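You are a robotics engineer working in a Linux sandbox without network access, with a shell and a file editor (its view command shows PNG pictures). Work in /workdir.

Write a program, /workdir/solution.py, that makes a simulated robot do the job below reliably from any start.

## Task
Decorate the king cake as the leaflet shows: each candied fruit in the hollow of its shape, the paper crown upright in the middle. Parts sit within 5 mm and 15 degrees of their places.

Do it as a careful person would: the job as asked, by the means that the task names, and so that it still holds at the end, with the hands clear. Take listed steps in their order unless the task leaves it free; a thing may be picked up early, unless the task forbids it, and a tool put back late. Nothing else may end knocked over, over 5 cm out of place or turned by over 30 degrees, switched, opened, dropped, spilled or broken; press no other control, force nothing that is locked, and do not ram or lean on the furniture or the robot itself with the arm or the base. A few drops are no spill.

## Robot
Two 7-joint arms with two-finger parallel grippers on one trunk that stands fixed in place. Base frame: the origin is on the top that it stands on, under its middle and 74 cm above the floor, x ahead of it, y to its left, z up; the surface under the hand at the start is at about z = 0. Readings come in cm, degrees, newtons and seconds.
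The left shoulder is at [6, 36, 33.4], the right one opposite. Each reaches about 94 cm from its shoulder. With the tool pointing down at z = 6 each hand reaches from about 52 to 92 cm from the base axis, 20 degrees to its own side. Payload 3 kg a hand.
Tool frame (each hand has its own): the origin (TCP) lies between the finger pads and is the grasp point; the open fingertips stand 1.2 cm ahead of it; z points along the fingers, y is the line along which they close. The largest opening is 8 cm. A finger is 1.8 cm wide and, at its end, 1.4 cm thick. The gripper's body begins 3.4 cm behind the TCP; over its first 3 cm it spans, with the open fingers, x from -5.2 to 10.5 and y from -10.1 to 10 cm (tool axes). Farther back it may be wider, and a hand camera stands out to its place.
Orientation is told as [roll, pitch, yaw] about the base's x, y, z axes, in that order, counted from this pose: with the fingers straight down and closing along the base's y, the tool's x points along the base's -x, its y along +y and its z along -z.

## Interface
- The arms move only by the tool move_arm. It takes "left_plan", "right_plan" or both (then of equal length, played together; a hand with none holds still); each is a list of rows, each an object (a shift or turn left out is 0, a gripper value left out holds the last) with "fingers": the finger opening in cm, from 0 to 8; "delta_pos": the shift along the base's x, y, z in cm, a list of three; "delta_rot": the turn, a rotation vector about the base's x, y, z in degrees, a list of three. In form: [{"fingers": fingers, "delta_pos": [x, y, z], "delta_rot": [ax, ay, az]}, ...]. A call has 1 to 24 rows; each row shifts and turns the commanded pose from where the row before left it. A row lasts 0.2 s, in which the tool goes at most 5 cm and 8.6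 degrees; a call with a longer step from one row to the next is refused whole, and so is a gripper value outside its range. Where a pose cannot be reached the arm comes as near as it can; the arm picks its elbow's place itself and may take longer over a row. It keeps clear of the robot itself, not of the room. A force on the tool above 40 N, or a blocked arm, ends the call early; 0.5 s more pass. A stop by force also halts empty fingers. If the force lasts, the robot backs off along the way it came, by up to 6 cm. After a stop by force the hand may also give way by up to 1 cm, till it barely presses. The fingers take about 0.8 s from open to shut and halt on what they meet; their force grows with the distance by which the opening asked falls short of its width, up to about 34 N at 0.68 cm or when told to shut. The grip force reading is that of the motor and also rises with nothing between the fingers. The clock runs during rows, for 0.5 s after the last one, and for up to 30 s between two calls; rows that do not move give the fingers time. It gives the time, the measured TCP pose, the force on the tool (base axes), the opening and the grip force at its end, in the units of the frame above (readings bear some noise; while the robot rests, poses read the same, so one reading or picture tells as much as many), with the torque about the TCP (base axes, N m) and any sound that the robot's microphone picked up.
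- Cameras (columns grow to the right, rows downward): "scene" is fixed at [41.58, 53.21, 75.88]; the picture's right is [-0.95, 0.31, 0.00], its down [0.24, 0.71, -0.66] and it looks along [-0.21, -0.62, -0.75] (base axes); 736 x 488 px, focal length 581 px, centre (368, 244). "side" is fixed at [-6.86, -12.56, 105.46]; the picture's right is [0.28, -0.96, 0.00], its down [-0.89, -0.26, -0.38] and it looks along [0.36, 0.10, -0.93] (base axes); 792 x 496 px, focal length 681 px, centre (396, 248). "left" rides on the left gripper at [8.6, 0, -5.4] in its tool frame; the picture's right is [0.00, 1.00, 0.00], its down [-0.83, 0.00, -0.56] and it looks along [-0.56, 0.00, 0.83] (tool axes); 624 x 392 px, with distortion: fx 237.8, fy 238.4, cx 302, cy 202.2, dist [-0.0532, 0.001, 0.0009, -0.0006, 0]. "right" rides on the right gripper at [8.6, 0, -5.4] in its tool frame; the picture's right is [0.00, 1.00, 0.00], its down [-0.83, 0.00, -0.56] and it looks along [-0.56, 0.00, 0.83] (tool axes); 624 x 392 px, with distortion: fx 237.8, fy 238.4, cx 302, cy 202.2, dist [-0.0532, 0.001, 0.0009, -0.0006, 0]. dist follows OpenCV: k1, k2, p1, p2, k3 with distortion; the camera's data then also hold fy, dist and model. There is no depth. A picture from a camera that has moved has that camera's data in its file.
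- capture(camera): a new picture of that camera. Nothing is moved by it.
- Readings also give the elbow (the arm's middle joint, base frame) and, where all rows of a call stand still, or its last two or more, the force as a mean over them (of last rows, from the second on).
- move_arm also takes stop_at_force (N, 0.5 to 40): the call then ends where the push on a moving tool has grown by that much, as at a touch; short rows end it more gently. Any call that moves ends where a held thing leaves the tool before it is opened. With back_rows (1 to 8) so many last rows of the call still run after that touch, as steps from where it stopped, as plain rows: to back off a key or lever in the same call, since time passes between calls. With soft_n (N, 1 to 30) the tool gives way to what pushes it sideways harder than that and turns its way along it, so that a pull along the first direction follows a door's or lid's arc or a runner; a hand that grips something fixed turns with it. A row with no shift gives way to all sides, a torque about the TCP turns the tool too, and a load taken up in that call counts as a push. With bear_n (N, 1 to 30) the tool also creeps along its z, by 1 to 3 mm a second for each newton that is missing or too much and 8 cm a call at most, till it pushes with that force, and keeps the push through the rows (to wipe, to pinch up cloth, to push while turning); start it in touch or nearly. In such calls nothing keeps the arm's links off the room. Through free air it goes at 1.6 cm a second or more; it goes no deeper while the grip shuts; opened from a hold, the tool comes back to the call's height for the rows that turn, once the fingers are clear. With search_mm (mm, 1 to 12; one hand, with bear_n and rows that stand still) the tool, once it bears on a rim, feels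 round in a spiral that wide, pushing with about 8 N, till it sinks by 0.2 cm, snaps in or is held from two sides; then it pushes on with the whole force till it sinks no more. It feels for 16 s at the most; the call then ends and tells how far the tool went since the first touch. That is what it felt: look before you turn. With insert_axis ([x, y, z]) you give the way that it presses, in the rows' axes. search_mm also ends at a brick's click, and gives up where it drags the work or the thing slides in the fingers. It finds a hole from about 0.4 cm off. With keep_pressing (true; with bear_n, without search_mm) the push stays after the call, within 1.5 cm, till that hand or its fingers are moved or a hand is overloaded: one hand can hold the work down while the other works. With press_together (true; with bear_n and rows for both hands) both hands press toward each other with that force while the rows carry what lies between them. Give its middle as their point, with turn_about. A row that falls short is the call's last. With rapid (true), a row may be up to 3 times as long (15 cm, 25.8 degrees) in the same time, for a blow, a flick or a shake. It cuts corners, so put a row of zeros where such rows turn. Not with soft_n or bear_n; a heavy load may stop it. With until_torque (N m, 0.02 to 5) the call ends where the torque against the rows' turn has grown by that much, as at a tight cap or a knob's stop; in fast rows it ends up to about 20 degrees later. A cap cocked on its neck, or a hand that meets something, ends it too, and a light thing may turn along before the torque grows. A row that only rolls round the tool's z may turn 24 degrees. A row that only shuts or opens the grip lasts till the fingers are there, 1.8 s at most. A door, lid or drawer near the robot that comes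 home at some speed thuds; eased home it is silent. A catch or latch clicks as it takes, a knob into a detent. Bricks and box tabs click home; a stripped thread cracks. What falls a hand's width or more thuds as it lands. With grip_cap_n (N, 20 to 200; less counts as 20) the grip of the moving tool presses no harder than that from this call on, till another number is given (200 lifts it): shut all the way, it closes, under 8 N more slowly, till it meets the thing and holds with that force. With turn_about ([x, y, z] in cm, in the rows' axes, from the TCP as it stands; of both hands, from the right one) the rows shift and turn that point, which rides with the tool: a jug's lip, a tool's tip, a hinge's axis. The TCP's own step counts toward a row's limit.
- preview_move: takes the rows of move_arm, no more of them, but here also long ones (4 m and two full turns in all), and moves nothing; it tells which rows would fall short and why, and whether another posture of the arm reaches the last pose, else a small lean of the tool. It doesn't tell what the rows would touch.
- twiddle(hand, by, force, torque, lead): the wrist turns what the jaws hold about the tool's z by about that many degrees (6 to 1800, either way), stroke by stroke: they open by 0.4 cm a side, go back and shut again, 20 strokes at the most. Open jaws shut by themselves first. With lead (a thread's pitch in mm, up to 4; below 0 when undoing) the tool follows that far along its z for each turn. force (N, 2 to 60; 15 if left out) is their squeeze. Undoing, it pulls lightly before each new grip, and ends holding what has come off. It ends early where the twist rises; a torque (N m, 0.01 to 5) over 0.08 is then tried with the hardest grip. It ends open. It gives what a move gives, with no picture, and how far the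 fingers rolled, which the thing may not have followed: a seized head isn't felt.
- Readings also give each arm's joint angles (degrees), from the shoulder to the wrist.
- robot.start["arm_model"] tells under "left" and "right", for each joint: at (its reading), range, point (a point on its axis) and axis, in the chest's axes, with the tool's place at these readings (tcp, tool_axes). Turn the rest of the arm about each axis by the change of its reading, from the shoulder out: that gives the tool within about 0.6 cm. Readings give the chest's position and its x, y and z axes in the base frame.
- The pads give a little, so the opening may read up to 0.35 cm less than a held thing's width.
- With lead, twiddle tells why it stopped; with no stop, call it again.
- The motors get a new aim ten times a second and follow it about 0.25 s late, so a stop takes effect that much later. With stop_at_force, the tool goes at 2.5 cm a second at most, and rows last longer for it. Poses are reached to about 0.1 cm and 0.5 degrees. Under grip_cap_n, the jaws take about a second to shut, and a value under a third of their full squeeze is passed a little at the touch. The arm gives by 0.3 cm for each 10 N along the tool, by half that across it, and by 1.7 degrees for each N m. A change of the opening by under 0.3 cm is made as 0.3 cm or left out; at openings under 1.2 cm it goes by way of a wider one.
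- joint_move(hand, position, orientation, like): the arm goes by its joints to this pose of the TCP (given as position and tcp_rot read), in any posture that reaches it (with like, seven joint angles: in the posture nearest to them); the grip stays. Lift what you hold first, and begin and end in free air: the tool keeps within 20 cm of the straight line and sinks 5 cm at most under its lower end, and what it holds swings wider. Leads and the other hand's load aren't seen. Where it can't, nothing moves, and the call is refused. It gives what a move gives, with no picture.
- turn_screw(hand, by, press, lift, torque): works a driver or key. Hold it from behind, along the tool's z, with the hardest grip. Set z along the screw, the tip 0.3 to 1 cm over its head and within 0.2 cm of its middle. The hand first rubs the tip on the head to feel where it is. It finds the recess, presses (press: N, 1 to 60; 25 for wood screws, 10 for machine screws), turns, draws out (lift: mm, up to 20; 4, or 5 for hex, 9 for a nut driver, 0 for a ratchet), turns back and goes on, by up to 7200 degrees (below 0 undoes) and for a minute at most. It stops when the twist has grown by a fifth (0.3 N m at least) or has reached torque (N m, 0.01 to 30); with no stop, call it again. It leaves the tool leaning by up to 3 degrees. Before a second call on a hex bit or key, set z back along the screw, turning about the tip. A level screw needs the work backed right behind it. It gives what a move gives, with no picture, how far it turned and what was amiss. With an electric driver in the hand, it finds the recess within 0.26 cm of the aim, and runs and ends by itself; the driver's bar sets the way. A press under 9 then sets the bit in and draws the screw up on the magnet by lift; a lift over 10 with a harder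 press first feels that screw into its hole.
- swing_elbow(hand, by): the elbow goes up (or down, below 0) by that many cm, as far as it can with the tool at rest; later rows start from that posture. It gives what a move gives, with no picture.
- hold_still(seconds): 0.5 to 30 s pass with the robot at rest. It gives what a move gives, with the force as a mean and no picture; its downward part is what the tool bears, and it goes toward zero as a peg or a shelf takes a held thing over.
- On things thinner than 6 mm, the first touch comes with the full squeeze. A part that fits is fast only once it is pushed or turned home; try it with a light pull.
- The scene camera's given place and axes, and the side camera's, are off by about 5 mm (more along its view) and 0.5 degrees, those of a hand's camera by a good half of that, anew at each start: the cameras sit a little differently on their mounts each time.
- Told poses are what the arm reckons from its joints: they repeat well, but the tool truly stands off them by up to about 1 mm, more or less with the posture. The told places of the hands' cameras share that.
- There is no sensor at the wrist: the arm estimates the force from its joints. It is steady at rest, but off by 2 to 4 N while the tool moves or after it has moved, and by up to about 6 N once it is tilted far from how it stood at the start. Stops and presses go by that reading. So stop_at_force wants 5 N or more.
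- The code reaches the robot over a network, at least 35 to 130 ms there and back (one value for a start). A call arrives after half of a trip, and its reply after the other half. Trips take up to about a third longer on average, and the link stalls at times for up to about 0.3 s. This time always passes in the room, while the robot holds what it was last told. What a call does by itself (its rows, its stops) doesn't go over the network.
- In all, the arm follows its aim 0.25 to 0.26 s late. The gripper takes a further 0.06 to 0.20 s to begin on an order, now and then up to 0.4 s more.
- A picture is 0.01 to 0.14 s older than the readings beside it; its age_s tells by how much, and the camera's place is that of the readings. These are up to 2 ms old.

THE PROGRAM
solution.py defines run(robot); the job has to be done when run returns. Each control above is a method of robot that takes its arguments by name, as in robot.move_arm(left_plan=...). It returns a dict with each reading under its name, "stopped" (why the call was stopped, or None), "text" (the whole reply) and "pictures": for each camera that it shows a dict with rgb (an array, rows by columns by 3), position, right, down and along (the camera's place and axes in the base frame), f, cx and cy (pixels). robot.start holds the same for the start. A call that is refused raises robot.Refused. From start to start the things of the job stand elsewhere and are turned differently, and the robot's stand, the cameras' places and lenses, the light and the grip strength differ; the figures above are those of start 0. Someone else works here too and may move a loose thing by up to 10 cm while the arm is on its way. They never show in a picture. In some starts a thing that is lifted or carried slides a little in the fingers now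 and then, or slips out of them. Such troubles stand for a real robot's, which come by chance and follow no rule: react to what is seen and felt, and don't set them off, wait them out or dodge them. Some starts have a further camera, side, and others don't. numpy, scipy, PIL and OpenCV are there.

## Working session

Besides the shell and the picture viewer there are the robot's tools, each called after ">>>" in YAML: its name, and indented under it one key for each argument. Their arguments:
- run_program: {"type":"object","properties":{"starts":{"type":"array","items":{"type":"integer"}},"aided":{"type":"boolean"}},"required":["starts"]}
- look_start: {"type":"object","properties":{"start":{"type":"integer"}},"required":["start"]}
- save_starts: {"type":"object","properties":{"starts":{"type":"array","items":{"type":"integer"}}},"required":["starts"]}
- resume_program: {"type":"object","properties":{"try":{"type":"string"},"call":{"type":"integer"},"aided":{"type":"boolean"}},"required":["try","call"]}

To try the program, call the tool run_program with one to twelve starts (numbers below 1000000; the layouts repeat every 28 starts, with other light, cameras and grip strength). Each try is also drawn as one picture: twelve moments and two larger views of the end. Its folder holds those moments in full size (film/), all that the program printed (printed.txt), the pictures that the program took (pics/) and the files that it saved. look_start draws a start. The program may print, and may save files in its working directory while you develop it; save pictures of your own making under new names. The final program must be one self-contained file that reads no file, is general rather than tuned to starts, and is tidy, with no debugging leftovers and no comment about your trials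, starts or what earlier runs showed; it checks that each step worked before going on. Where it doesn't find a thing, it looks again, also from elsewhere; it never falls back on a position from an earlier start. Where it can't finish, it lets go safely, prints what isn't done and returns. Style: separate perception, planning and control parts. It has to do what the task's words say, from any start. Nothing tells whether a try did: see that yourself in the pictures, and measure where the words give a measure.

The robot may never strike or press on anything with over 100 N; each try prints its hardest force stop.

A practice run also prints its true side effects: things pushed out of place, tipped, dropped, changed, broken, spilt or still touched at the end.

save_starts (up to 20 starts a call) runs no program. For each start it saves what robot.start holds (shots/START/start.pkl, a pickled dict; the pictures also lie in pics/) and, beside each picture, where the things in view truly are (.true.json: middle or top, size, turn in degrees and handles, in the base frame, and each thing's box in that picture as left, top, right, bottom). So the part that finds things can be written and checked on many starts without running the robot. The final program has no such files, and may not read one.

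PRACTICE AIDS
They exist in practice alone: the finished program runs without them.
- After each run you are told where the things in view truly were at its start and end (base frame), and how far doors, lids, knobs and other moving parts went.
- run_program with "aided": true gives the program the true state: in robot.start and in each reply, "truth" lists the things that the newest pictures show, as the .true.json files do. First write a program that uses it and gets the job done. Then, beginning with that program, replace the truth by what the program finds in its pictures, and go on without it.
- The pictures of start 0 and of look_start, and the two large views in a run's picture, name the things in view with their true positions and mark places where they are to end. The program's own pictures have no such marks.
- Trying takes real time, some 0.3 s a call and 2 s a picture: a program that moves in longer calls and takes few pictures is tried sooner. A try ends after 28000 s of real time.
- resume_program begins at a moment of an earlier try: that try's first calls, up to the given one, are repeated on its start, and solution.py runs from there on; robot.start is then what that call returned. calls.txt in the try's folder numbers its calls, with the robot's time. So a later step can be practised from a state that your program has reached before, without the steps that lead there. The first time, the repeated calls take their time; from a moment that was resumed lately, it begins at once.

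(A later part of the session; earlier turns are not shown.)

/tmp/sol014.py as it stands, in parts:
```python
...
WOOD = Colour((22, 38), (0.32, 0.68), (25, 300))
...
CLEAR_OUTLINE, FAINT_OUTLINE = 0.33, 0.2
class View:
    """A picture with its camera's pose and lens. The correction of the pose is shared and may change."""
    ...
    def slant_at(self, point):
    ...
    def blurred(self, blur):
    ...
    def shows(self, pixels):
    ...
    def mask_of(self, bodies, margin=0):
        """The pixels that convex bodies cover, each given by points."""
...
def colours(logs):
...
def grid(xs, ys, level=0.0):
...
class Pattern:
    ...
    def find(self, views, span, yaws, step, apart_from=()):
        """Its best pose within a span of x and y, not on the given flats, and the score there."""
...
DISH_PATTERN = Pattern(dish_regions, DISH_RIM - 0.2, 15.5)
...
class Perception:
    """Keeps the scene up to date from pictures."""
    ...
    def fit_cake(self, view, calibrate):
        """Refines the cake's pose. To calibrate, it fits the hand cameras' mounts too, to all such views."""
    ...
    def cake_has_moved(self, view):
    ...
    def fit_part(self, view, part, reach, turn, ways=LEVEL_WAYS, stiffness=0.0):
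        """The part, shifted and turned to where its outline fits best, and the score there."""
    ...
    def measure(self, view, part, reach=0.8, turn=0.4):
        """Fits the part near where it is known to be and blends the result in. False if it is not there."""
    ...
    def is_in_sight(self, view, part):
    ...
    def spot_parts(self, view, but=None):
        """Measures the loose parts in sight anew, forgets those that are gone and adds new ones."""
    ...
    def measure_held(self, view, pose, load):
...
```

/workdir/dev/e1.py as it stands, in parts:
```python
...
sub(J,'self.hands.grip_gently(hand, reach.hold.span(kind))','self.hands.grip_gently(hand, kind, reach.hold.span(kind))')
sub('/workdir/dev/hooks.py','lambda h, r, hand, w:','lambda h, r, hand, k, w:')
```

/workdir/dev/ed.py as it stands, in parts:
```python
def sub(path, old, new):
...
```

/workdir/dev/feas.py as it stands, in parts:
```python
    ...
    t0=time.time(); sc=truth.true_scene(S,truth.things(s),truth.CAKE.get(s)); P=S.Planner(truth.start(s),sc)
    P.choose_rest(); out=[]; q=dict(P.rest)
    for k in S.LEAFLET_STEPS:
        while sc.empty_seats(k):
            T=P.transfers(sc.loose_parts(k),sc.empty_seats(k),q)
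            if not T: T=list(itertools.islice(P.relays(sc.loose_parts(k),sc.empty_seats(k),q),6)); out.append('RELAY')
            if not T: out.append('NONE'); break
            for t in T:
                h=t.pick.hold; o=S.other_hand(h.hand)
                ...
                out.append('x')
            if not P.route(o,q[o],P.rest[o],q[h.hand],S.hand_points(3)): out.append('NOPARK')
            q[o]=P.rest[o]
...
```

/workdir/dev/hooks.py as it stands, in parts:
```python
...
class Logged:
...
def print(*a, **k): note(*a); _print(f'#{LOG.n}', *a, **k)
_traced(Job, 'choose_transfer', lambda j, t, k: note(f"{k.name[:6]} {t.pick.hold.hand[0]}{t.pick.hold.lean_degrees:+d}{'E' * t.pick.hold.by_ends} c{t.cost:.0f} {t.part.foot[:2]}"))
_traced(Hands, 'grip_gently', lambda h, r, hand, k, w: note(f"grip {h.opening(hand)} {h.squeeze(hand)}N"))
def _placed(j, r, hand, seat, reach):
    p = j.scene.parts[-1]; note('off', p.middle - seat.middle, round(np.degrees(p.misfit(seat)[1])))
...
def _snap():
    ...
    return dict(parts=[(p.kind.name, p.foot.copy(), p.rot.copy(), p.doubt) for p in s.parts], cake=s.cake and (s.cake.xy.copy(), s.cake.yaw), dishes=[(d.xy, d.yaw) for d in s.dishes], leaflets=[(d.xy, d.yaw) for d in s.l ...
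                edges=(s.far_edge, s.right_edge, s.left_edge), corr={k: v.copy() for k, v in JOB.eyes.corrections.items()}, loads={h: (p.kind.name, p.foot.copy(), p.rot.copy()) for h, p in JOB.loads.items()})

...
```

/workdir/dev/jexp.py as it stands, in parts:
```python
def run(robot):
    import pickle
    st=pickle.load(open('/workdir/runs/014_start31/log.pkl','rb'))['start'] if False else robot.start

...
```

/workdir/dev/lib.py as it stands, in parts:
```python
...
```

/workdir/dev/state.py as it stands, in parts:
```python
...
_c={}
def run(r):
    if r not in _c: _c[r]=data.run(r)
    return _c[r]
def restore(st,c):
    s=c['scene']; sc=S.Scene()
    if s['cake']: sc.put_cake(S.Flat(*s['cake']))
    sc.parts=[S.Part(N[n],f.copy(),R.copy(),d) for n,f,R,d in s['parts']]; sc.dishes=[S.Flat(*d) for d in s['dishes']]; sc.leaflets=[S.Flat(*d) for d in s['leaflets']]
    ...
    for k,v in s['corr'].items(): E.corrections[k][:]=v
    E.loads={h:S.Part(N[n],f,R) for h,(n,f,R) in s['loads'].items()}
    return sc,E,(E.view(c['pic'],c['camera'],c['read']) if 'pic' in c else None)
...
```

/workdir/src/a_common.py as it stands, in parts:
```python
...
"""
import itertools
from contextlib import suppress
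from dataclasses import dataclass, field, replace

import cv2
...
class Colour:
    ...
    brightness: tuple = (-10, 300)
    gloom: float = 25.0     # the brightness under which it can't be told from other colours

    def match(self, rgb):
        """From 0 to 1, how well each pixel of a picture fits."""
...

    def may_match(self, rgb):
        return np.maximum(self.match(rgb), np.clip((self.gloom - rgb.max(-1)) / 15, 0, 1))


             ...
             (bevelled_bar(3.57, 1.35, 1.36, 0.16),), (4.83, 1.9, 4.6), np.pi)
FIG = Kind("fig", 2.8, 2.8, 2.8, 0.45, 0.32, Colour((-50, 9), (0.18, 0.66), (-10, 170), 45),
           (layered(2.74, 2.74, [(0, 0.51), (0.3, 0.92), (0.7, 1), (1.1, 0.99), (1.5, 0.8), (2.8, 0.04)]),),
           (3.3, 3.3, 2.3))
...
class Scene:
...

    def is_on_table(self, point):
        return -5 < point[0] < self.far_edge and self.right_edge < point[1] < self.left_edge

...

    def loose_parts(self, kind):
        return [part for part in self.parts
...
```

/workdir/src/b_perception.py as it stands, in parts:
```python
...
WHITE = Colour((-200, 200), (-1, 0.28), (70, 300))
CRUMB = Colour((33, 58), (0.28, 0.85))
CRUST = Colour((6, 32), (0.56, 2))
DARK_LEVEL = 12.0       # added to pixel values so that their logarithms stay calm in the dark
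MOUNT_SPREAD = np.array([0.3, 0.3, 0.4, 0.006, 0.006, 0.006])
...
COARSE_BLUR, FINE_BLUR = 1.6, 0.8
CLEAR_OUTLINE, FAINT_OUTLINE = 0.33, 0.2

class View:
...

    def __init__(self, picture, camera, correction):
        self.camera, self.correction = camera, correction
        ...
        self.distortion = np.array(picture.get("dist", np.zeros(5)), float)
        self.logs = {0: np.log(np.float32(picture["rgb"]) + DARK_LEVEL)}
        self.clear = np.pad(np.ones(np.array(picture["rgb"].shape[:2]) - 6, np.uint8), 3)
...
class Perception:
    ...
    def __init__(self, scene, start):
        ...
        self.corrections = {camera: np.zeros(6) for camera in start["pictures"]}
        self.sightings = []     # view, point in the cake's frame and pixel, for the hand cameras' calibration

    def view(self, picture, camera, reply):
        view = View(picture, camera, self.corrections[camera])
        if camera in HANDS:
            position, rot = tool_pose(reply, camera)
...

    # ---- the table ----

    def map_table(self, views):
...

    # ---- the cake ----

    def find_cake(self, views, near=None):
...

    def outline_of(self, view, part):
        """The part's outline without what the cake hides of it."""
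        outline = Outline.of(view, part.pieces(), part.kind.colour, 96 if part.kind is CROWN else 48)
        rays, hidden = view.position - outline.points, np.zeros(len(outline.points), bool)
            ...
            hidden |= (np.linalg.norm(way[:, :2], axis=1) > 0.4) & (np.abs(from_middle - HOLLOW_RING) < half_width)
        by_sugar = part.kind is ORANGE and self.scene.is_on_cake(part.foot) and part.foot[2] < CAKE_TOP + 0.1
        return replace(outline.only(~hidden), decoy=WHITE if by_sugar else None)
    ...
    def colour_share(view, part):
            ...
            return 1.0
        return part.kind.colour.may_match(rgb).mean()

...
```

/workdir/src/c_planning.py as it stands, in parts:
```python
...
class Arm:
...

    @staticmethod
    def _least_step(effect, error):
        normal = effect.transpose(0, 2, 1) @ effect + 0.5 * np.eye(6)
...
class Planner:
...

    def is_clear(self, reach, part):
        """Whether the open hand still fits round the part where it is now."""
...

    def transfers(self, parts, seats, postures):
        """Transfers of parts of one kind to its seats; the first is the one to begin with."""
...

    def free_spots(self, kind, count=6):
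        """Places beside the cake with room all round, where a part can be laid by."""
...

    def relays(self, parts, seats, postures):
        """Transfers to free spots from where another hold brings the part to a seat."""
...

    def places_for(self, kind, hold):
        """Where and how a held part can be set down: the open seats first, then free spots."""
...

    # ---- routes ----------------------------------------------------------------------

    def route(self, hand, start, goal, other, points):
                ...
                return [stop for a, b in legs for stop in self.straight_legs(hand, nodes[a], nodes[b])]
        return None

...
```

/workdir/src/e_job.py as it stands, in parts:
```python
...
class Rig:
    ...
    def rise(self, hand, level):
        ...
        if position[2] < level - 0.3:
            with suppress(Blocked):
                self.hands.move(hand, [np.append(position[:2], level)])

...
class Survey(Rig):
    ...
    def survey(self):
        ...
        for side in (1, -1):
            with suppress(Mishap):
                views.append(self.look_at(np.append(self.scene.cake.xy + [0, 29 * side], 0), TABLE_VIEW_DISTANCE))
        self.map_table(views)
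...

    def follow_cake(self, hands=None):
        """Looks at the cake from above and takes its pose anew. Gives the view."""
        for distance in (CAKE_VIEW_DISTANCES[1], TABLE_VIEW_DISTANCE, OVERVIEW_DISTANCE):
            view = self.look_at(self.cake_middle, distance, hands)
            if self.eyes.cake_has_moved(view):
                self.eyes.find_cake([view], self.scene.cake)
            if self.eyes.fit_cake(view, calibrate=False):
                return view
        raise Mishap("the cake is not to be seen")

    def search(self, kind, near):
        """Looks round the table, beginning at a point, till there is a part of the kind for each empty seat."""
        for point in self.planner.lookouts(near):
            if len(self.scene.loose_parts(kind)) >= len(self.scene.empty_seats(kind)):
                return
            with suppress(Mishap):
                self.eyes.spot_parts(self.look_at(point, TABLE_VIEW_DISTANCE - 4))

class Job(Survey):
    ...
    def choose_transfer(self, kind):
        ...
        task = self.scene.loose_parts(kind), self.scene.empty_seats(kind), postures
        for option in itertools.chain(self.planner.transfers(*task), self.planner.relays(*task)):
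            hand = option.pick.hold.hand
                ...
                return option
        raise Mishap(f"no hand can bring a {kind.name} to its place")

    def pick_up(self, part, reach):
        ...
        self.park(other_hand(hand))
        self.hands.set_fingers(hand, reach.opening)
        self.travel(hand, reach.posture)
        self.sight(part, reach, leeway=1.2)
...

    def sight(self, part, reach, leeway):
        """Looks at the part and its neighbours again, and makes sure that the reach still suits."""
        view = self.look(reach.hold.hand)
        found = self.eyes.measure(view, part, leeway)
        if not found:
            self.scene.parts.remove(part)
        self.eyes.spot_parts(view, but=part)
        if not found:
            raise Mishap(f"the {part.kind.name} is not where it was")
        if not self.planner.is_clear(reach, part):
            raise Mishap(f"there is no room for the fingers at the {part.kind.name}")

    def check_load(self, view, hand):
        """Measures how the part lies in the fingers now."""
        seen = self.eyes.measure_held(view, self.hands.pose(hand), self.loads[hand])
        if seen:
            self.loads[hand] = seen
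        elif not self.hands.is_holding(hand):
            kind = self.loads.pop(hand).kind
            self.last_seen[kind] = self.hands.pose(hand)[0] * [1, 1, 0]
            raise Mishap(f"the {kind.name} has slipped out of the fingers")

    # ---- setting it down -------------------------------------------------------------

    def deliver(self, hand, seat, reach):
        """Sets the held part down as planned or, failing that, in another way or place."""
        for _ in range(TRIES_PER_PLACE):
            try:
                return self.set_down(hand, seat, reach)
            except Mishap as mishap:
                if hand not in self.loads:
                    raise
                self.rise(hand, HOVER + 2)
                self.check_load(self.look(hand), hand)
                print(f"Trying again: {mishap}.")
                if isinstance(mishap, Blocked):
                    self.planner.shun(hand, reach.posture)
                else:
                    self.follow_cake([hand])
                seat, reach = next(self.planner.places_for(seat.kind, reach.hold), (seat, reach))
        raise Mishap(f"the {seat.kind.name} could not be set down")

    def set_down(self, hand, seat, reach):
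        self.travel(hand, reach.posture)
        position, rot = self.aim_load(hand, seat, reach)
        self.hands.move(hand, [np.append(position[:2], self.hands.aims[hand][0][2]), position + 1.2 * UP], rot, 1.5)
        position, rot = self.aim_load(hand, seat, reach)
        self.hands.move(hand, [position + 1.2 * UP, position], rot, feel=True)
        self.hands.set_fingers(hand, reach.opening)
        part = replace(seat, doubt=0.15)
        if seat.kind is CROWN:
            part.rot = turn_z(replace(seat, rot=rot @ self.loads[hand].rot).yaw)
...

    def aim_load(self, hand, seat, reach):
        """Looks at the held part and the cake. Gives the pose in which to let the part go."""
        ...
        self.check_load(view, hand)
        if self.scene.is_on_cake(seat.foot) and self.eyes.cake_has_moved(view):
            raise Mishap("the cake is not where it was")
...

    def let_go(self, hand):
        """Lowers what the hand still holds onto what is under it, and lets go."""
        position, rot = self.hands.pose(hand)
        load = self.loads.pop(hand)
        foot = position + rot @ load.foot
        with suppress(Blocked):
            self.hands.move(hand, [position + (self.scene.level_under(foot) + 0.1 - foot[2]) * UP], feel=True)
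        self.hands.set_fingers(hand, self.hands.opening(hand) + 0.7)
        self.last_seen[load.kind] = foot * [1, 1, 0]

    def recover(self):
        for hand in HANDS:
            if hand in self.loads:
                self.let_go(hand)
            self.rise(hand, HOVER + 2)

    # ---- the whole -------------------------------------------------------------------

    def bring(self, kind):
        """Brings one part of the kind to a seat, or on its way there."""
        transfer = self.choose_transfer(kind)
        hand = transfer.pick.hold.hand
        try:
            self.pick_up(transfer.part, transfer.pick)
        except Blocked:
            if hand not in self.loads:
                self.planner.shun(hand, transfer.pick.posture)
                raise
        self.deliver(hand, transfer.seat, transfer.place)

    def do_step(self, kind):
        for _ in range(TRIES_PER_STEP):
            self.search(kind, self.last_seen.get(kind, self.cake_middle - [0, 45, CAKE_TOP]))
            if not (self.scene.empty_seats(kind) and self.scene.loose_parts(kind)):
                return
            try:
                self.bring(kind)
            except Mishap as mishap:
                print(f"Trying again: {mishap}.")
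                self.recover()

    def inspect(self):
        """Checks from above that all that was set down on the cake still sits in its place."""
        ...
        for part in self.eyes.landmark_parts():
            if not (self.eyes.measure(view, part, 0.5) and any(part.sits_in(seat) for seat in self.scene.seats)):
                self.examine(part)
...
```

View /workdir/dev/t.png

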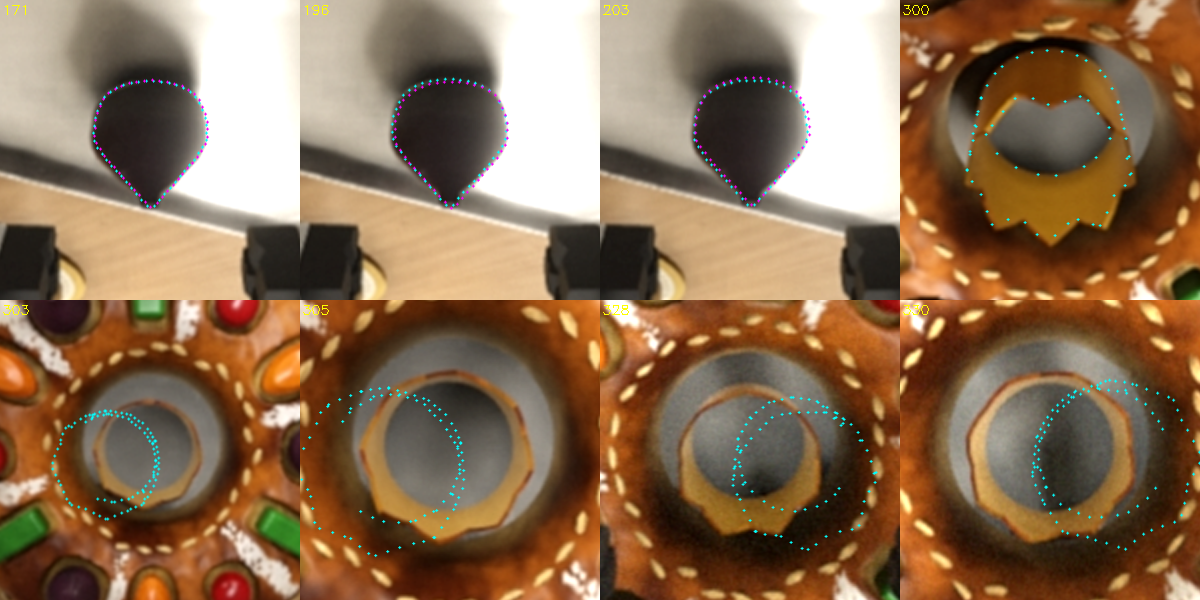

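```bash
cd /workdir && cat dev/cases.py; cat > dev/e4.py <<'E'
from ed import *
sub(B,'CRUMB = Colour((33, 58), (0.28, 0.85))','CRUMB = Colour((31, 58), (0.28, 0.8))')
sub(B,'DARK_LEVEL = 12.0 ','''PALE_GOLD = Colour((28, 52), (0.36, 2))     # the crown's thin wall, seen from above against the plate
WOOD_TINT = np.array([0.26, 0.0, -0.43])    # logarithms of red, green and blue over green, under white light
DARK_LEVEL = 12.0 ''')
sub(B,'    def __init__(self, picture, camera, correction):','    def __init__(self, picture, camera, correction, gains):')
sub(B,'np.log(np.float32(picture["rgb"]) + DARK_LEVEL)','np.log(np.float32(picture["rgb"] * gains) + DARK_LEVEL)')
sub(B,'''        self.sightings = []  ''','''        self.casts = {camera: [] for camera in start["pictures"]}
        self.sightings = []  ''')
sub(B,'''        view = View(picture, camera, self.corrections[camera])
''','''        view = View(picture, camera, self.corrections[camera], self.white_balance(picture["rgb"], camera))
''')
sub(B,'''    # ---- the table ----
''','''    def white_balance(self, rgb, camera):
        """Gains that undo the camera's colour cast, judged by the wood in its pictures so far."""
        rgb = cv2.resize(np.float32(rgb), None, fx=0.125, fy=0.125, interpolation=cv2.INTER_AREA)
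        wood = rgb[(WOOD.match(rgb) > 0.3) & (rgb.max(-1) < 245) & (rgb.min(-1) > 20)]
        if len(wood) > 0.15 * rgb[..., 0].size:
            self.casts[camera].append(np.median(np.log(wood / wood[:, 1:2]), 0) - WOOD_TINT)
        return np.exp(-np.median(self.casts[camera] or [np.zeros(3)], 0))

    # ---- the table ----
''')
sub(B,'''    def outline_of(self, view, part):''','''    def colour_of(self, part):
        return PALE_GOLD if part.kind is CROWN and self.scene.is_on_cake(part.foot) else part.kind.colour

    def outline_of(self, view, part):''')
sub(B,'part.pieces(), part.kind.colour, 96','part.pieces(), self.colour_of(part), 96')
sub(B,'''    @staticmethod
    def colour_share(view, part):''','''    def colour_share(self, view, part):''')
sub(B,'return part.kind.colour.may_match(rgb).mean()','return self.colour_of(part).may_match(rgb).mean()')
sub('/workdir/dev/state.py',"    E.loads=","    if 'casts' in s: E.casts={k:list(v) for k,v in s['casts'].items()}\n    elif 'casts' in st: E.casts={k:list(v) for k,v in st['casts'].items()}\n    E.loads=")
sub('/workdir/dev/state.py',"    if r not in _c: _c[r]=data.run(r)\n","""    if r not in _c:
        st,C=_c[r]=data.run(r); E=S.Perception(S.Scene(),st)
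        for c in C[:14]: E.white_balance(c['pic']['rgb'],c['camera'])
        st['casts']=E.casts
""")
sub('/workdir/dev/hooks.py',"corr={k: v.copy()","casts={k: [np.median(v, 0)] * len(v) for k, v in JOB.eyes.casts.items() if v}, corr={k: v.copy()")
sub('/workdir/dev/state.py',"if 'casts' in s: E.casts={k:list(v) for k,v in s['casts'].items()}","if 'casts' in s: E.casts.update({k:list(v) for k,v in s['casts'].items()})")
E
cd dev && python3 e4.py && cd .. && python3 dev/dbg1.py | grep -v '^ *\[' | cut -c1-260; python3 - <<'E'
import sys; sys.path.insert(0,'/workdir/dev')
from state import *
for r in ('014_start28','014_start31','014_start37','014_start49'):
    st,C=run(r); print(r,{k:(len(v),np.median(v,0)[::2].round(2).tolist(),np.std(v,0)[::2].round(2).tolist()) for k,v in st['casts'].items() if v})
E
```

```text
import sys; sys.path.insert(0,'dev')
from replay import *
import collections,copy
from dataclasses import replace
def build(runs):
    out=[]; rng=np.random.default_rng(0)
    for r in runs:
        st,C,sc,E,V=survey(r,False); stage=0;last=''
        for c in C[10:]:
            if c['camera'] not in S.HANDS or 'search' in c['where']: continue
            w=c['where'].split('/')[-1]; stage=stage+1 if w==last else 0; last=w
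            p,Rt=S.tool_pose(c['read'],c['camera']); TP=[tpart(t) for t in c['truth'] if t['name'] in K and t['tilt']<10]
            if not TP or stage>2: continue
            q=min(TP,key=lambda q:np.linalg.norm((q.middle-p)*[1,1,.2])); 
            if np.linalg.norm((q.middle-p)[:2])>2.5: continue
            v=V(c); held=c['read'][c['camera']+'_grip_force']>.8
            ray=q.middle-v.position; across=np.cross(Rt[:,1],ray); across/=np.linalg.norm(across)
            d=across*rng.uniform(-.3,.3) if held else np.append(rng.uniform(-.4,.4,2),0)
            out.append(dict(r=r,n=c['n'],v=v,E=E,q=q,g=replace(q,foot=q.foot+d,rot=q.rot@S.turn_z(rng.uniform(-.2,.2))),held=held,ways=np.array([across]) if held else S.LEVEL_WAYS,tag=('held' if held else w[:3]+str(stage)),Rt=Rt))
    return out
def score(cases,show=False):
    R=collections.defaultdict(list); bad=[]
    for c in cases:
        v,E,q=c['v'],c['E'],c['q']; f,s=E.fit_part(v,c['g'],.8,.4,c['ways'])
        d=f.foot-q.foot; a=np.degrees(S.wrap(f.yaw-q.yaw,q.kind.period)) if q.kind.period else 0
        e=np.linalg.norm(d)*(1 if c['held'] else min(1,np.cos(v.slant_at(q.middle))/.75))
        R[q.kind.name[:6],c['tag']].append([e,abs(a),s])
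        if show and (e>.25 or abs(a)>7 or s<show):
            px=v.project(q.middle); im=cv2.resize(cv2.getRectSubPix(np.uint8(S.colours(v.logs[0])+.5)[:,:,::-1].copy(),(150,150),tuple(px)),None,fx=2,fy=2,interpolation=cv2.INTER_CUBIC)
            for u in v.project(E.outline_of(v,f).points): cv2.circle(im,tuple(np.int32((u-px+75)*2)),1,(255,255,0),-1)
            cv2.putText(im,f"{c['r'][4:]} {c['n']} {c['tag']} sl{np.degrees(v.slant_at(q.middle)):.0f}",(2,14),0,.45,(0,255,255)); cv2.putText(im,f"{d} a{a:.0f} s{s:.2f}",(2,292),0,.42,(0,255,255)); bad.append(im)
    for k in sorted({k[0] for k in R}):
        print(k,' | '.join('%s e%.2f/%.2f a%.0f s%.2f/%.2f'%(t,*[(a[:,0].mean(),a[:,0].max(),a[:,1].max(),a[:,2].mean(),a[:,2].min()) for a in [np.array(R[k,t])]][0]) for kk,t in sorted(R) if kk==k))
    if bad:
        print(len(bad)); bad=bad[:24]
        while len(bad)%6: bad.append(bad[0]*0)
        cv2.imwrite('dev/t.png',np.vstack([np.hstack(bad[i:i+6]) for i in range(0,len(bad),6)]))
171 [ 34.32 -32.82   5.04] known [ 0. -0.  0.] seen [-0.07  0.03  0.  ] score 0.18 share 1.00 colour 0.49
196 [ 34.24 -32.85   5.01] known [-0.07  0.03  0.  ] seen [-0.1   0.03  0.  ] score 0.18 share 1.00 colour 0.49
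203 [ 34.33 -32.8    5.08] known [-0.02  0.03  0.  ] seen [ 0.05 -0.1   0.  ] score 0.19 share 1.00 colour 0.50
014_start28 300 decorate/bring/deliver/set_down seen [-0.05 -0.15  0.  ] [array([-0.1 , -0.26,  0.  ])] score 0.47 share 1.00 colour 0.85
014_start28 303 decorate/inspect/follow_cake/look_at/look_from seen [-0.07 -0.13  0.  ] [array([-0.1 , -0.15,  0.  ])] score 0.32 share 1.00 colour 0.78
014_start28 305 decorate/inspect/examine/look_at/look_from seen [ 0.04 -0.16  0.  ] [array([-0.12, -0.15,  0.  ])] score 0.46 share 1.00 colour 0.89
014_start31 328 decorate/bring/deliver/set_down seen [0.08 0.17 0.  ] [array([0.02, 0.16, 0.  ])] score 0.36 share 1.00 colour 0.87
014_start31 330 decorate/bring/deliver/set_down/examine/look_at/look_from seen [0.1  0.16 0.  ] [array([0.02, 0.16, 0.  ])] score 0.48 share 1.00 colour 0.88
014_start28 {'scene': (1, [0.03, 0.0], [0.0, 0.0]), 'left': (7, [-0.01, 0.04], [0.01, 0.02]), 'right': (5, [-0.01, 0.02], [0.02, 0.02]), 'side': (1, [-0.02, 0.05], [0.0, 0.0])}
014_start31 {'scene': (1, [-0.01, 0.07], [0.0, 0.0]), 'left': (6, [-0.04, 0.09], [0.02, 0.02]), 'right': (6, [-0.05, 0.09], [0.02, 0.02])}
014_start37 {'scene': (1, [-0.04, -0.01], [0.0, 0.0]), 'left': (6, [-0.03, 0.0], [0.03, 0.04]), 'right': (6, [0.02, -0.06], [0.01, 0.02]), 'side': (1, [-0.02, 0.05], [0.0, 0.0])}
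014_start49 {'scene': (1, [0.03, 0.01], [0.0, 0.0]), 'left': (2, [0.03, 0.03], [0.0, 0.02]), 'right': (10, [0.06, -0.06], [0.03, 0.04]), 'side': (1, [0.05, -0.02], [0.0, 0.0])}
```

```bash
cd /workdir && cat > dev/scores.py <<'E'
"""scores of true parts (and of decoy places) in the close views of aided runs"""
from state import *
import glob,collections
R=collections.defaultdict(list); ims=[]; rng=np.random.default_rng(0)
names=sorted(f.split('/')[-1] for a in sys.argv[2:] for f in glob.glob('/workdir/runs/'+a))
for r in names:
    st,C=run(r)
    for c in C:
        w=c['where'].split('/')[-1]
        if c['camera'] not in S.HANDS or not c.get('truth') or not c['scene']['cake'] or w not in('sight','set_down','aim_load'): continue
        sc,E,v=restore(st,c); tcp,Rt=S.tool_pose(c['read'],c['camera'])
        TP=[tpart(t) for t in c['truth'] if t['name'] in K and t['tilt']<10]
        for T in TP:
            if sys.argv[1] not in ('all',T.kind.name[:3]): continue
            if np.linalg.norm((T.middle-tcp)[:2])>(2.5 if w!='sight' else 9) or not E.is_in_sight(v,T): continue
            held=w=='aim_load'; tag='held' if held else 'cake' if sc.is_on_cake(T.foot) else 'loose'
            g=replace(T,foot=T.foot+np.append(rng.uniform(-.3,.3,2),0)); f,s=E.fit_part(v,g,.8,.4); cs=E.colour_share(v,f); e=np.linalg.norm(f.foot-T.foot)
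            R[T.kind.name[:6],tag].append((s,cs,e))
            if s<.25 or cs<.4 or (e>.3 and not held): ims.append(crop(v,T.middle,[E.outline_of(v,f).points],f"{r[4:]} {c['n']} {tag}\ns{s:.2f} c{cs:.2f} e{e:.2f}",gain=1.3))
        for k in S.LEAFLET_STEPS:
            if sys.argv[1] not in ('all',k.name[:3]): continue
            ghosts=[s for s in sc.seats if s.kind is k]+[S.Part(k,np.append(tcp[:2]+rng.uniform(-6,6,2),.4),np.eye(3))]
            for g in ghosts:
                if any(t.misfit(g)[0]<(3.5 if t.kind is k else 0) for t in TP) or not E.is_in_sight(v,g) or np.linalg.norm((g.foot-tcp)[:2])>9 or (g not in sc.seats and sc.is_on_cake(g.foot)): continue
                f,s=E.fit_part(v,g,.8,.4); cs=E.colour_share(v,f); R[k.name[:6],'NOT '+('cake' if g in sc.seats else 'loose')].append((s*(cs>.3),cs,0))
                if s>.17 and cs>.3: ims.append(crop(v,g.middle,[E.outline_of(v,f).points],f"NOT {k.name} {r[4:]} {c['n']}\ns{s:.2f} c{cs:.2f}",gain=1.3))
for k in sorted(R):
    a=np.array(R[k]); print(k,len(a),'score',np.percentile(a[:,0],[0,5,50,95,100]),'colour',np.percentile(a[:,1],[0,50,100]),'err',np.percentile(a[:,2],[50,95,100]))
print(len(ims))
if ims: sheet(ims[::max(1,len(ims)//15)][:15],5)
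E
cat > dev/e5.py <<'E'
from ed import *
sub(A,'''    gloom: float = 25.0     # the brightness under which it can't be told from other colours
''','''    gloom: float = 25.0     # the brightness under which it can't be told from other colours
    sheen: "Colour" = None  # how it may look where it mirrors the light
''')
sub(A,'''        return np.maximum(self.match(rgb), np.clip((self.gloom - rgb.max(-1)) / 15, 0, 1))
''','''        fit = np.maximum(self.match(rgb), np.clip((self.gloom - rgb.max(-1)) / 15, 0, 1))
        return np.maximum(fit, self.sheen.match(rgb)) if self.sheen else fit
''')
sub(A,'Colour((-50, 9), (0.18, 0.66), (-10, 170), 45),\n','\n           Colour((-50, 9), (0.18, 0.66), (-10, 170), 45, Colour((-200, 200), (-1, 0.36), (-10, 90))),\n')
sub(A,'0.45, 0.32, \n','0.45, 0.32,\n')
E
cd dev; python3 e5.py; cd ..; time python3 dev/scores.py all '014*'
```

```text
('cherry', 'NOT cake') 136 score [0.   0.   0.   0.   0.38] colour [0.   0.   0.85] err [0. 0. 0.]
('cherry', 'NOT loose') 105 score [0.   0.   0.   0.   0.23] colour [0.  0.  0.9] err [0. 0. 0.]
('cherry', 'cake') 12 score [0.47 0.51 0.6  0.66 0.67] colour [0.81 0.91 0.95] err [0.1  0.23 0.25]
('cherry', 'held') 15 score [0.43 0.45 0.59 0.67 0.68] colour [0.82 0.92 0.96] err [0.07 0.11 0.13]
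('cherry', 'loose') 114 score [0.39 0.55 0.7  0.76 0.77] colour [0.69 0.86 0.95] err [0.1  0.2  0.24]
('fig', 'NOT cake') 109 score [0.   0.   0.   0.   0.42] colour [0.   0.02 0.96] err [0. 0. 0.]
('fig', 'NOT loose') 106 score [0.   0.   0.   0.14 0.26] colour [0.   0.04 0.91] err [0. 0. 0.]
('fig', 'cake') 10 score [0.4  0.4  0.44 0.52 0.53] colour [0.83 0.92 0.99] err [0.16 0.57 0.59]
('fig', 'held') 25 score [0.33 0.34 0.49 0.64 0.66] colour [0.83 0.92 0.96] err [0.07 0.14 0.34]
('fig', 'loose') 75 score [0.37 0.41 0.59 0.71 0.72] colour [0.53 0.92 0.99] err [0.08 0.21 0.39]
('orange', 'NOT cake') 83 score [0.25 0.26 0.31 0.4  0.44] colour [0.32 0.71 1.  ] err [0. 0. 0.]
('orange', 'NOT loose') 106 score [0.   0.   0.   0.2  0.41] colour [0. 0. 1.] err [0. 0. 0.]
('orange', 'cake') 9 score [0.47 0.5  0.59 0.62 0.63] colour [0.92 0.99 1.  ] err [0.11 0.14 0.15]
('orange', 'held') 39 score [0.29 0.41 0.57 0.64 0.71] colour [0.9 1.  1. ] err [0.08 0.54 0.87]
('orange', 'loose') 33 score [0.62 0.64 0.69 0.74 0.74] colour [0.84 0.97 1.  ] err [0.07 0.17 0.21]
('paper ', 'NOT cake') 111 score [0.   0.   0.05 0.15 0.22] colour [0.12 0.3  0.76] err [0. 0. 0.]
('paper ', 'NOT loose') 106 score [0.   0.   0.   0.1  0.17] colour [0.   0.02 0.65] err [0. 0. 0.]
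('paper ', 'cake') 3 score [0.36 0.37 0.47 0.47 0.47] colour [0.85 0.87 0.95] err [0.08 0.1  0.11]
('paper ', 'held') 7 score [0.18 0.18 0.26 0.47 0.49] colour [0.31 0.52 0.96] err [0.13 0.84 0.84]
('paper ', 'loose') 8 score [0.45 0.46 0.53 0.59 0.59] colour [0.51 0.99 1.  ] err [0.15 0.29 0.32]
('pumpki', 'NOT cake') 101 score [0.   0.   0.   0.19 0.36] colour [0.   0.   0.99] err [0. 0. 0.]
('pumpki', 'NOT loose') 115 score [0.   0.   0.   0.   0.18] colour [0.   0.   0.56] err [0. 0. 0.]
('pumpki', 'cake') 10 score [0.53 0.55 0.6  0.61 0.61] colour [0.94 0.97 0.99] err [0.12 0.16 0.16]
('pumpki', 'held') 2 score [0.59 0.59 0.61 0.63 0.63] colour [0.99 0.99 0.99] err [0.1  0.12 0.12]
('pumpki', 'loose') 52 score [0.36 0.56 0.64 0.69 0.71] colour [0.61 0.98 1.  ] err [0.07 0.16 0.25]
126
real	1m11.509s
user	1m9.914s
sys	0m0.880s
```

View /workdir/dev/t.png

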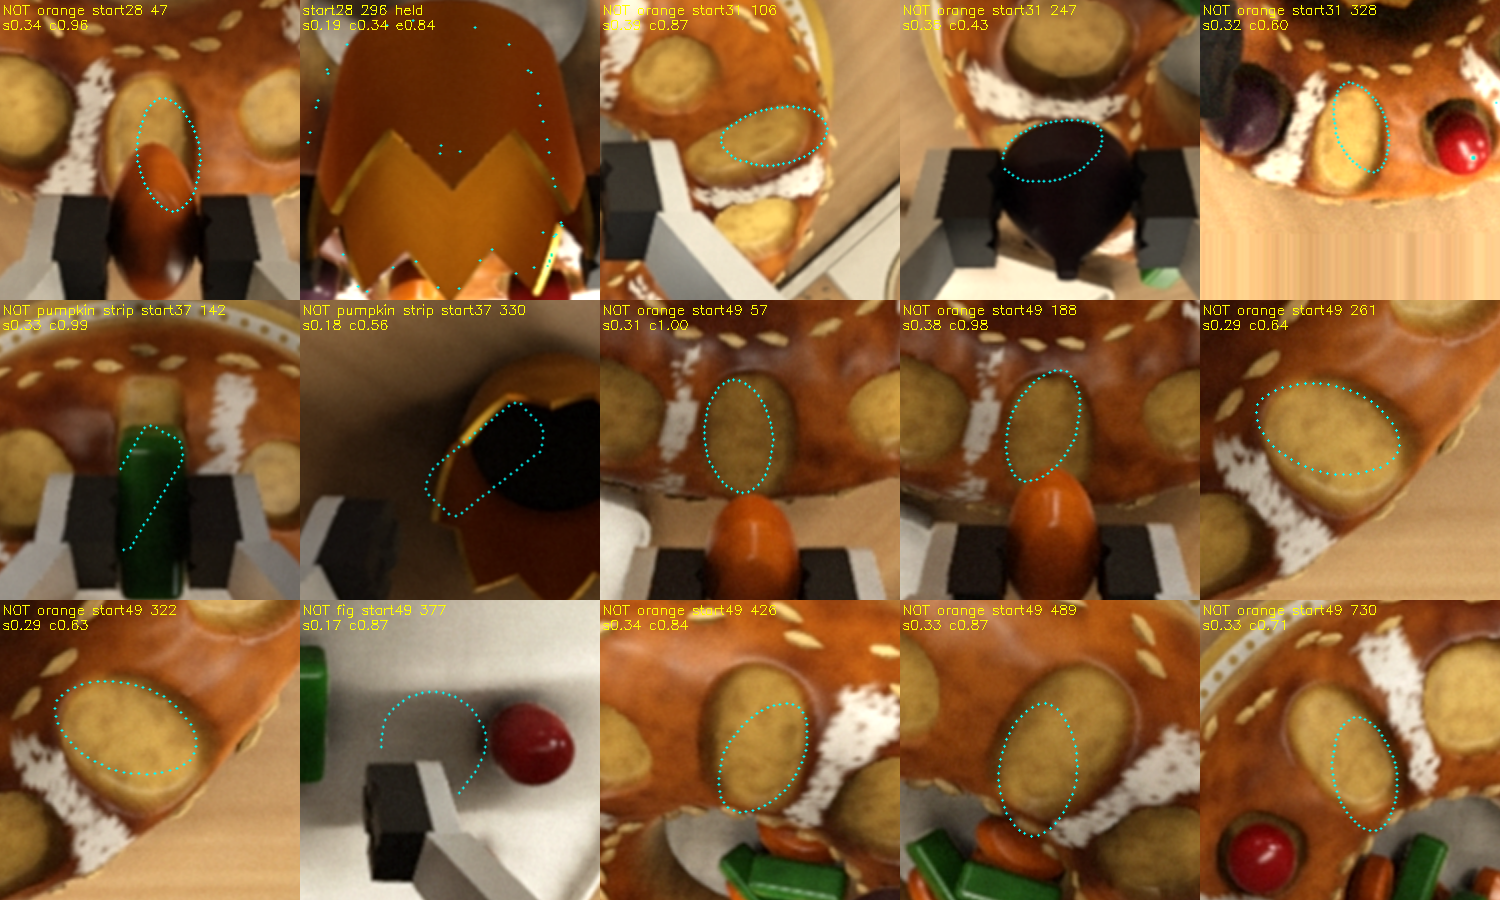

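```bash
cd /workdir && cat > dev/dbg1.py <<'E'
from state import *
import collections
for r in ('014_start28','014_start31','014_start37','014_start49'):
    st,C=run(r); R=collections.defaultdict(list)
    for c in C[10::2]:
        if c['camera'] not in S.HANDS or not c.get('truth') or not c['scene']['cake'] or c['scene']['loads']: continue
        sc,E,v=restore(st,c); TP=[tpart(t) for t in c['truth'] if t['name'] in K]
        for s in sc.seats:
            if s.kind is not S.ORANGE or not E.is_in_sight(v,s): continue
            full=any(t.misfit(s)[0]<.6 for t in TP)
            m=v.mask_of(s.pieces())&v.clear>0; rgb=S.colours(v.blurred(.8)[m])[None]; h=cv2.cvtColor(rgb,cv2.COLOR_RGB2HSV)[0]
            R[full].append(np.median(h,0))
    for k,a in R.items(): print(r,k,len(a),'hue',np.percentile(np.array(a)[:,0],[0,10,50,90,100]),'sat',np.percentile(np.array(a)[:,1],[0,10,50,90,100]))
E
python3 dev/dbg1.py
```

```text
014_start28 False 9 hue [37.26 38.11 40.01 41.82 42.5 ] sat [0.4  0.47 0.53 0.6  0.69]
014_start28 True 26 hue [20.87 23.16 25.21 29.4  29.49] sat [0.88 0.88 0.9  0.94 0.95]
014_start31 False 17 hue [35.41 36.89 38.56 40.64 41.85] sat [0.46 0.5  0.58 0.68 0.71]
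014_start31 True 21 hue [21.57 23.91 26.18 27.4  28.83] sat [0.85 0.87 0.9  0.92 0.94]
014_start37 False 6 hue [37.95 38.03 39.2  40.98 41.09] sat [0.51 0.51 0.57 0.66 0.68]
014_start37 True 20 hue [21.75 22.58 26.26 28.42 28.79] sat [0.87 0.91 0.94 0.95 0.95]
014_start49 False 275 hue [36.39 40.43 41.31 42.83 43.67] sat [0.4  0.43 0.59 0.62 0.73]
```

```bash
cd /workdir && cat > dev/e6.py <<'E'
from ed import *
sub(B,'''PALE_GOLD = Colour((28, 52), (0.36, 2))     # the crown's thin wall, seen from above against the plate
''','''COLOURS_ON_CAKE = {ORANGE: Colour((11, 34), (0.76, 2)),     # to tell it from the crumb
                   CROWN: Colour((28, 52), (0.36, 2))}      # its thin wall, from above against the plate
''')
sub(B,'''        return PALE_GOLD if part.kind is CROWN and self.scene.is_on_cake(part.foot) else part.kind.colour
''','''        return COLOURS_ON_CAKE.get(part.kind, part.kind.colour) if self.scene.rests_on_cake(part) else part.kind.colour
''')
sub(B,'''part.kind is ORANGE and self.scene.is_on_cake(part.foot) and part.foot[2] < CAKE_TOP + 0.1''','''part.kind is ORANGE and self.scene.rests_on_cake(part)''')
sub(A,'''    def is_on_table(self''','''    def rests_on_cake(self, part):
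        return self.is_on_cake(part.foot) and part.foot[2] < self.level_under(part.foot) + 0.9

    def is_on_table(self''')
sub(B,'CLEAR_OUTLINE, FAINT_OUTLINE = 0.33, 0.2','CLEAR_OUTLINE, FAINT_OUTLINE = 0.33, 0.24')
sub(B,'''    # ---- the cake ----
''','''    def follow_dishes(self, view):
        """Finds those dishes anew that the view shows."""
        for dish in self.scene.dishes:
            if view.slant_at(np.append(dish.xy, 0)) < np.radians(35):
                others = [other for other in self.scene.dishes if other is not dish]
                seen, score = DISH_PATTERN.find([view], dish.xy[:, None] + [-12, 12],
                                                np.radians(np.arange(0, 180, 6)), 0.6, others)
                if score > 0.5 and np.abs(seen.to_base(oval(*DISH_SIZE)) - dish.to_base(oval(*DISH_SIZE))).max() > 1:
                    dish.xy, dish.yaw = seen.xy, seen.yaw

    # ---- the cake ----
''')
# planning
sub(A,'import itertools\n','import itertools\nfrom copy import copy\n')
sub(A,'from copy import copy\nfrom contextlib import suppress\n','from contextlib import suppress\nfrom copy import copy\n')
cut(C,'    def is_clear(self','    def transfers(self','''    def way_gap(self, reach, part, solids):
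        """The open hand's least gap to the solids on its way down to the part."""
        position, rot = reach.pose(part)
        way = np.linspace(position, hover_over(position, part.kind), 4)
        return self.hand_gaps(solids, way, np.tile(rot, (4, 1, 1)), hand_points(reach.opening)).min()

    def is_clear(self, reach, part):
        """Whether the open hand still fits round the part where it is now."""
        return self.way_gap(reach, part, self.surroundings(part)) > -0.2

''')
cut(C,'    def free_spots(self','    def relays(self','''    def free_spots(self, kind, away_from=None, count=6):
        """Places beside the cake with room all round, where a part can be laid by."""
        offsets = grid(np.arange(-20, 11, 5.0), np.arange(-45, 46, 5.0)).reshape(-1, 3)
        points = offsets[np.argsort(np.abs(offsets) @ [2, 1, 0])] + np.append(self.scene.cake.xy, DISH_RIM)
        if away_from:
            points = points[np.linalg.norm(points - away_from.foot, axis=1) > 16]
        room = np.min([solid.distance(points) for solid in self.obstacles()], 0)
        return [Part(kind, np.append(point[:2], self.scene.level_under(point)), turn_z(np.pi / 2 * index))
                for index, point in enumerate(points[room > 4.5][:count])]

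''')
cut(C,'    def places_for(self','    # ---- routes','''    def clearings(self, parts, seats, postures):
        """Transfers to free spots of other loose parts that are in the way of a hold on one of the parts."""
        others = [part for part in self.scene.parts if part not in parts and not self.scene.is_seated(part)]
        unhindered = copy(self)
        unhindered.scene = replace(self.scene, parts=[part for part in self.scene.parts if part not in others])
        wishes = itertools.chain(unhindered.transfers(parts, seats, postures), unhindered.relays(parts, seats, postures))
        for wish, other in itertools.product(itertools.islice(wishes, 4), others):
            if self.way_gap(wish.pick, wish.part, [part_solid(other)]) < 0.1:
                yield from self.transfers([other], self.free_spots(other.kind, wish.part), postures)

    def options(self, parts, seats, postures):
        """Transfers that get the work on: straight to a seat, by way of a free spot, or making room."""
        for plan in (self.transfers, self.relays, self.clearings):
            yield from plan(parts, seats, postures)

    def places_for(self, target, hold):
        """Where and how a held part can be set down instead: the open seats if it was bound for one, free spots."""
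        seats = [seat for seat in self.scene.empty_seats(target.kind) if target in self.scene.seats
                 and all(part.misfit(seat)[0] > seat.kind.length for part in self.scene.parts)]
        for places in (seats, self.free_spots(target.kind)):
            options = [(place, reach) for place in places for reach in self.reaches(place, [hold], True, None)]
            yield from sorted(options, key=lambda option: option[1].cost)

''')
cut(A,'    def loose_parts(self',None,'''    def is_seated(self, part):
        return any(part.sits_in(seat) for seat in self.seats)

    def loose_parts(self, kind):
        return [part for part in self.parts if part.kind is kind and not self.is_seated(part)]
''')
# job
cut(J,'    def follow_cake(self','    def search(self','''    def follow_cake(self, hands=None):
        """Looks at the cake from above and, if it has moved, takes its pose anew. Gives the view."""
        for distance in (CAKE_VIEW_DISTANCES[1], TABLE_VIEW_DISTANCE, OVERVIEW_DISTANCE):
            view = self.look_at(self.cake_middle, distance, hands)
            if not self.eyes.cake_has_moved(view):
                return view
            if self.eyes.find_cake([view], self.scene.cake) and self.eyes.fit_cake(view, calibrate=False):
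                return view
        raise Mishap("the cake is not to be seen")

    def look_round(self, point):
        view = self.look_at(point, TABLE_VIEW_DISTANCE - 4)
        self.eyes.follow_dishes(view)
        self.eyes.spot_parts(view)

''')
sub(J,'self.eyes.spot_parts(self.look_at(point, TABLE_VIEW_DISTANCE - 4))','self.look_round(point)')
sub(J,'itertools.chain(self.planner.transfers(*task), self.planner.relays(*task))','self.planner.options(*task)')
sub(J,'''        raise Mishap(f"no hand can bring a {kind.name} to its place")''','''        return None''')
cut(J,'    def sight(self','    # ---- setting it down','''    def sight(self, part, reach, leeway):
        """Looks at the part and its neighbours again, and makes sure that the reach still suits."""
        hand = reach.hold.hand
        view = self.look(hand)
        if not self.eyes.measure(view, part, leeway):
            self.scene.parts.remove(part)
            self.rise(hand, HOVER + 2)
            self.look_round(part.foot)
            raise Mishap(f"the {part.kind.name} is not where it was")
        self.eyes.spot_parts(view, but=part)
        if not self.planner.is_clear(reach, part):
            raise Mishap(f"there is no room for the fingers at the {part.kind.name}")

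    def check_load(self, view, hand):
        """Makes sure that the hand still holds its part, and measures how it lies in the fingers now."""
        load = self.loads[hand]
        seen = self.eyes.measure_held(view, self.hands.pose(hand), load)
        if not (self.hands.is_holding(hand) or seen and load.kind is CROWN):
            del self.loads[hand]
            self.last_seen[load.kind] = self.hands.pose(hand)[0] * [1, 1, 0]
            raise Mishap(f"the {load.kind.name} has slipped out of the fingers")
        self.loads[hand] = seen or load

''')
cut(J,'    def deliver(self','        self.hands.set_fingers(hand, reach.opening)\n        part = ','''    def deliver(self, hand, seat, reach):
        """Sets the held part down as planned or, failing that, in another way or place."""
        watch_cake = True
        for _ in range(TRIES_PER_PLACE):
            try:
                return self.set_down(hand, seat, reach, watch_cake)
            except Mishap as mishap:
                if hand not in self.loads:
                    raise
                self.rise(hand, HOVER + 2)
                self.check_load(self.look(hand), hand)
                print(f"Trying again: {mishap}.")
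                if isinstance(mishap, Blocked):
                    self.planner.shun(hand, reach.posture)
                elif not isinstance(mishap, Slipped):
                    self.follow_cake([hand])
                    watch_cake = False
                seat, reach = next(self.planner.places_for(seat, reach.hold), (seat, reach))
        raise Mishap(f"the {seat.kind.name} could not be set down")

    def set_down(self, hand, seat, reach, watch_cake):
        self.travel(hand, reach.posture)
        position, rot = self.aim_load(hand, seat, reach, watch_cake)
        self.hands.move(hand, [np.append(position[:2], self.hands.aims[hand][0][2]), position + 1.2 * UP], rot, 1.5)
        position, rot = self.aim_load(hand, seat, reach, watch_cake)
        self.hands.move(hand, [position + 1.2 * UP, position], rot, feel=True)
''')
sub(J,'def aim_load(self, hand, seat, reach):','def aim_load(self, hand, seat, reach, watch_cake):')
sub(J,'if self.scene.is_on_cake(seat.foot) and self.eyes.cake_has_moved(view):','if watch_cake and seat in self.scene.seats and self.eyes.cake_has_moved(view):')
cut(J,'    def let_go(self','    def inspect(self','''    def let_go(self, hand):
        """Lowers what the hand still holds onto the table, off the cake, and lets go."""
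        position, rot = self.hands.pose(hand)
        load = self.loads.pop(hand)
        foot = place = position + rot @ load.foot
        with suppress(Mishap):
            if self.scene.is_on_cake(foot):
                place = min((spot.foot for spot in self.planner.free_spots(load.kind)),
                            key=lambda spot: np.linalg.norm(spot - foot), default=foot)
            way = [np.append(place[:2], level) + position - foot for level in (foot[2], self.scene.level_under(place))]
            self.hands.move(hand, way, feel=True)
        self.hands.set_fingers(hand, self.hands.opening(hand) + 0.7)
        self.last_seen[load.kind] = place * [1, 1, 0]

    def recover(self):
        """Leaves both hands empty and up."""
        for hand in HANDS:
            if hand in self.loads:
                with suppress(Mishap):
                    self.rise(hand, HOVER)
                    self.check_load(self.look(hand), hand)
                    self.let_go(hand)
            self.rise(hand, HOVER + 2)

    # ---- the whole -------------------------------------------------------------------

    def carry_out(self, transfer):
        hand = transfer.pick.hold.hand
        try:
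            self.pick_up(transfer.part, transfer.pick)
        except Blocked:
            self.planner.shun(hand, transfer.pick.posture)
            raise
        self.deliver(hand, transfer.seat, transfer.place)

    def do_step(self, kind):
        """Brings parts of the kind to their seats till all are filled, or nothing more can be done."""
        looked_again = False
        for _ in range(TRIES_PER_STEP):
            self.search(kind, self.last_seen.get(kind, self.cake_middle - [0, 45, CAKE_TOP]))
            if not (self.scene.empty_seats(kind) and self.scene.loose_parts(kind)):
                return
            transfer = self.choose_transfer(kind)
            if not transfer and looked_again:
                print(f"No hand can bring the {kind.name} to its place now.")
                return
            try:
                if transfer:
                    self.carry_out(transfer)
                else:
                    looked_again = True
                    self.look_round(self.scene.loose_parts(kind)[0].foot)
            except Mishap as mishap:
                print(f"Trying again: {mishap}.")
                self.recover()

''')
sub(J,'''            if not (self.eyes.measure(view, part, 0.5) and any(part.sits_in(seat) for seat in self.scene.seats)):''','''            if not (self.eyes.measure(view, part, 0.5) and self.scene.is_seated(part)):''')
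sub(J,'''            with suppress(Blocked):
                self.hands.move(hand, [np.append(position[:2], level)])''','''            with suppress(Mishap):
                self.hands.move(hand, [np.append(position[:2], level)])''')
H='/workdir/dev/hooks.py'
sub(H,'''lambda j, t, k: note(f"{k.name[:6]} {t.pick''','''lambda j, t, k: note('no transfer' if t is None else f"{t.part.kind.name[:6]}{'' if t.seat in j.scene.seats else '>spot'} {t.pick''')
sub(H,'def _placed(j, r, hand, seat, reach):','def _placed(j, r, hand, seat, reach, watch):')
sub('/workdir/dev/feas.py','''            T=P.transfers(sc.loose_parts(k),sc.empty_seats(k),q)
            if not T: T=list(itertools.islice(P.relays(sc.loose_parts(k),sc.empty_seats(k),q),6)); out.append('RELAY')
            if not T: out.append('NONE'); break
            for t in T:''','''            t=None
            if len(out)>40: break
            for t in P.options(sc.loose_parts(k),sc.empty_seats(k),q):''')
sub('/workdir/dev/feas.py','''            if not P.route(o,''','''            if t is None: out.append('NONE'); break
            if t.seat not in sc.seats: out.append('SPOT-'+t.part.kind.name[:3])
            if not P.route(o,''')
sub('/workdir/dev/feas.py','P.choose_rest(); out','P.choose_rest(); P.shun("left",np.radians([67.4,-64.6,-97.5,171.3,-51.4,78.4,63.6])); out')
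E
cd dev; python3 e6.py; cd ..; export OMP_NUM_THREADS=1; (python3 dev/feas.py 3 6 > /tmp/f1 & python3 dev/feas.py 23 19 > /tmp/f2; wait; cat /tmp/f1 /tmp/f2)
```

```text
3 x x x r+10:4 l+20:4a2 SPOT-fig l+30:6 l+42E:18 | l+30:6 l+10:2 r+0:1 | r+0:1 l+0:1a2 l+0:1 | l-10:2 l+30:5 l+42:7 | x x x r+30:14a2/2(f1.5) | 43s
6 l+30:7 l-10:2 r+0:3 | r+0:1/2 l-20:4 l+0:2 | l+42:8 r+0:1 r+0:1 | x x x r+20:3 l+10:2 l-20:4 | r+30:11(f1.5) | 20s
23 l+42:11a2 l-20:4 r+20:5 | r-10:2a2 l+30:5a2 l+20:4 | l+42:9 l-20:3 r+10:2 | r+30:6 l-20:3a2 l+30:5 | x r-20:33a3/3(f1.4) | 19s
19 l+30:6a2 l+10:2 r+20:4 | r-10:3 l+20:3a2 l-10:3 | l+30:6 l+0:1 r+0:1 | l+20:5a2 l+0:2 l+20:3 | r+0:44a2/3(f1.4) | 16s
```

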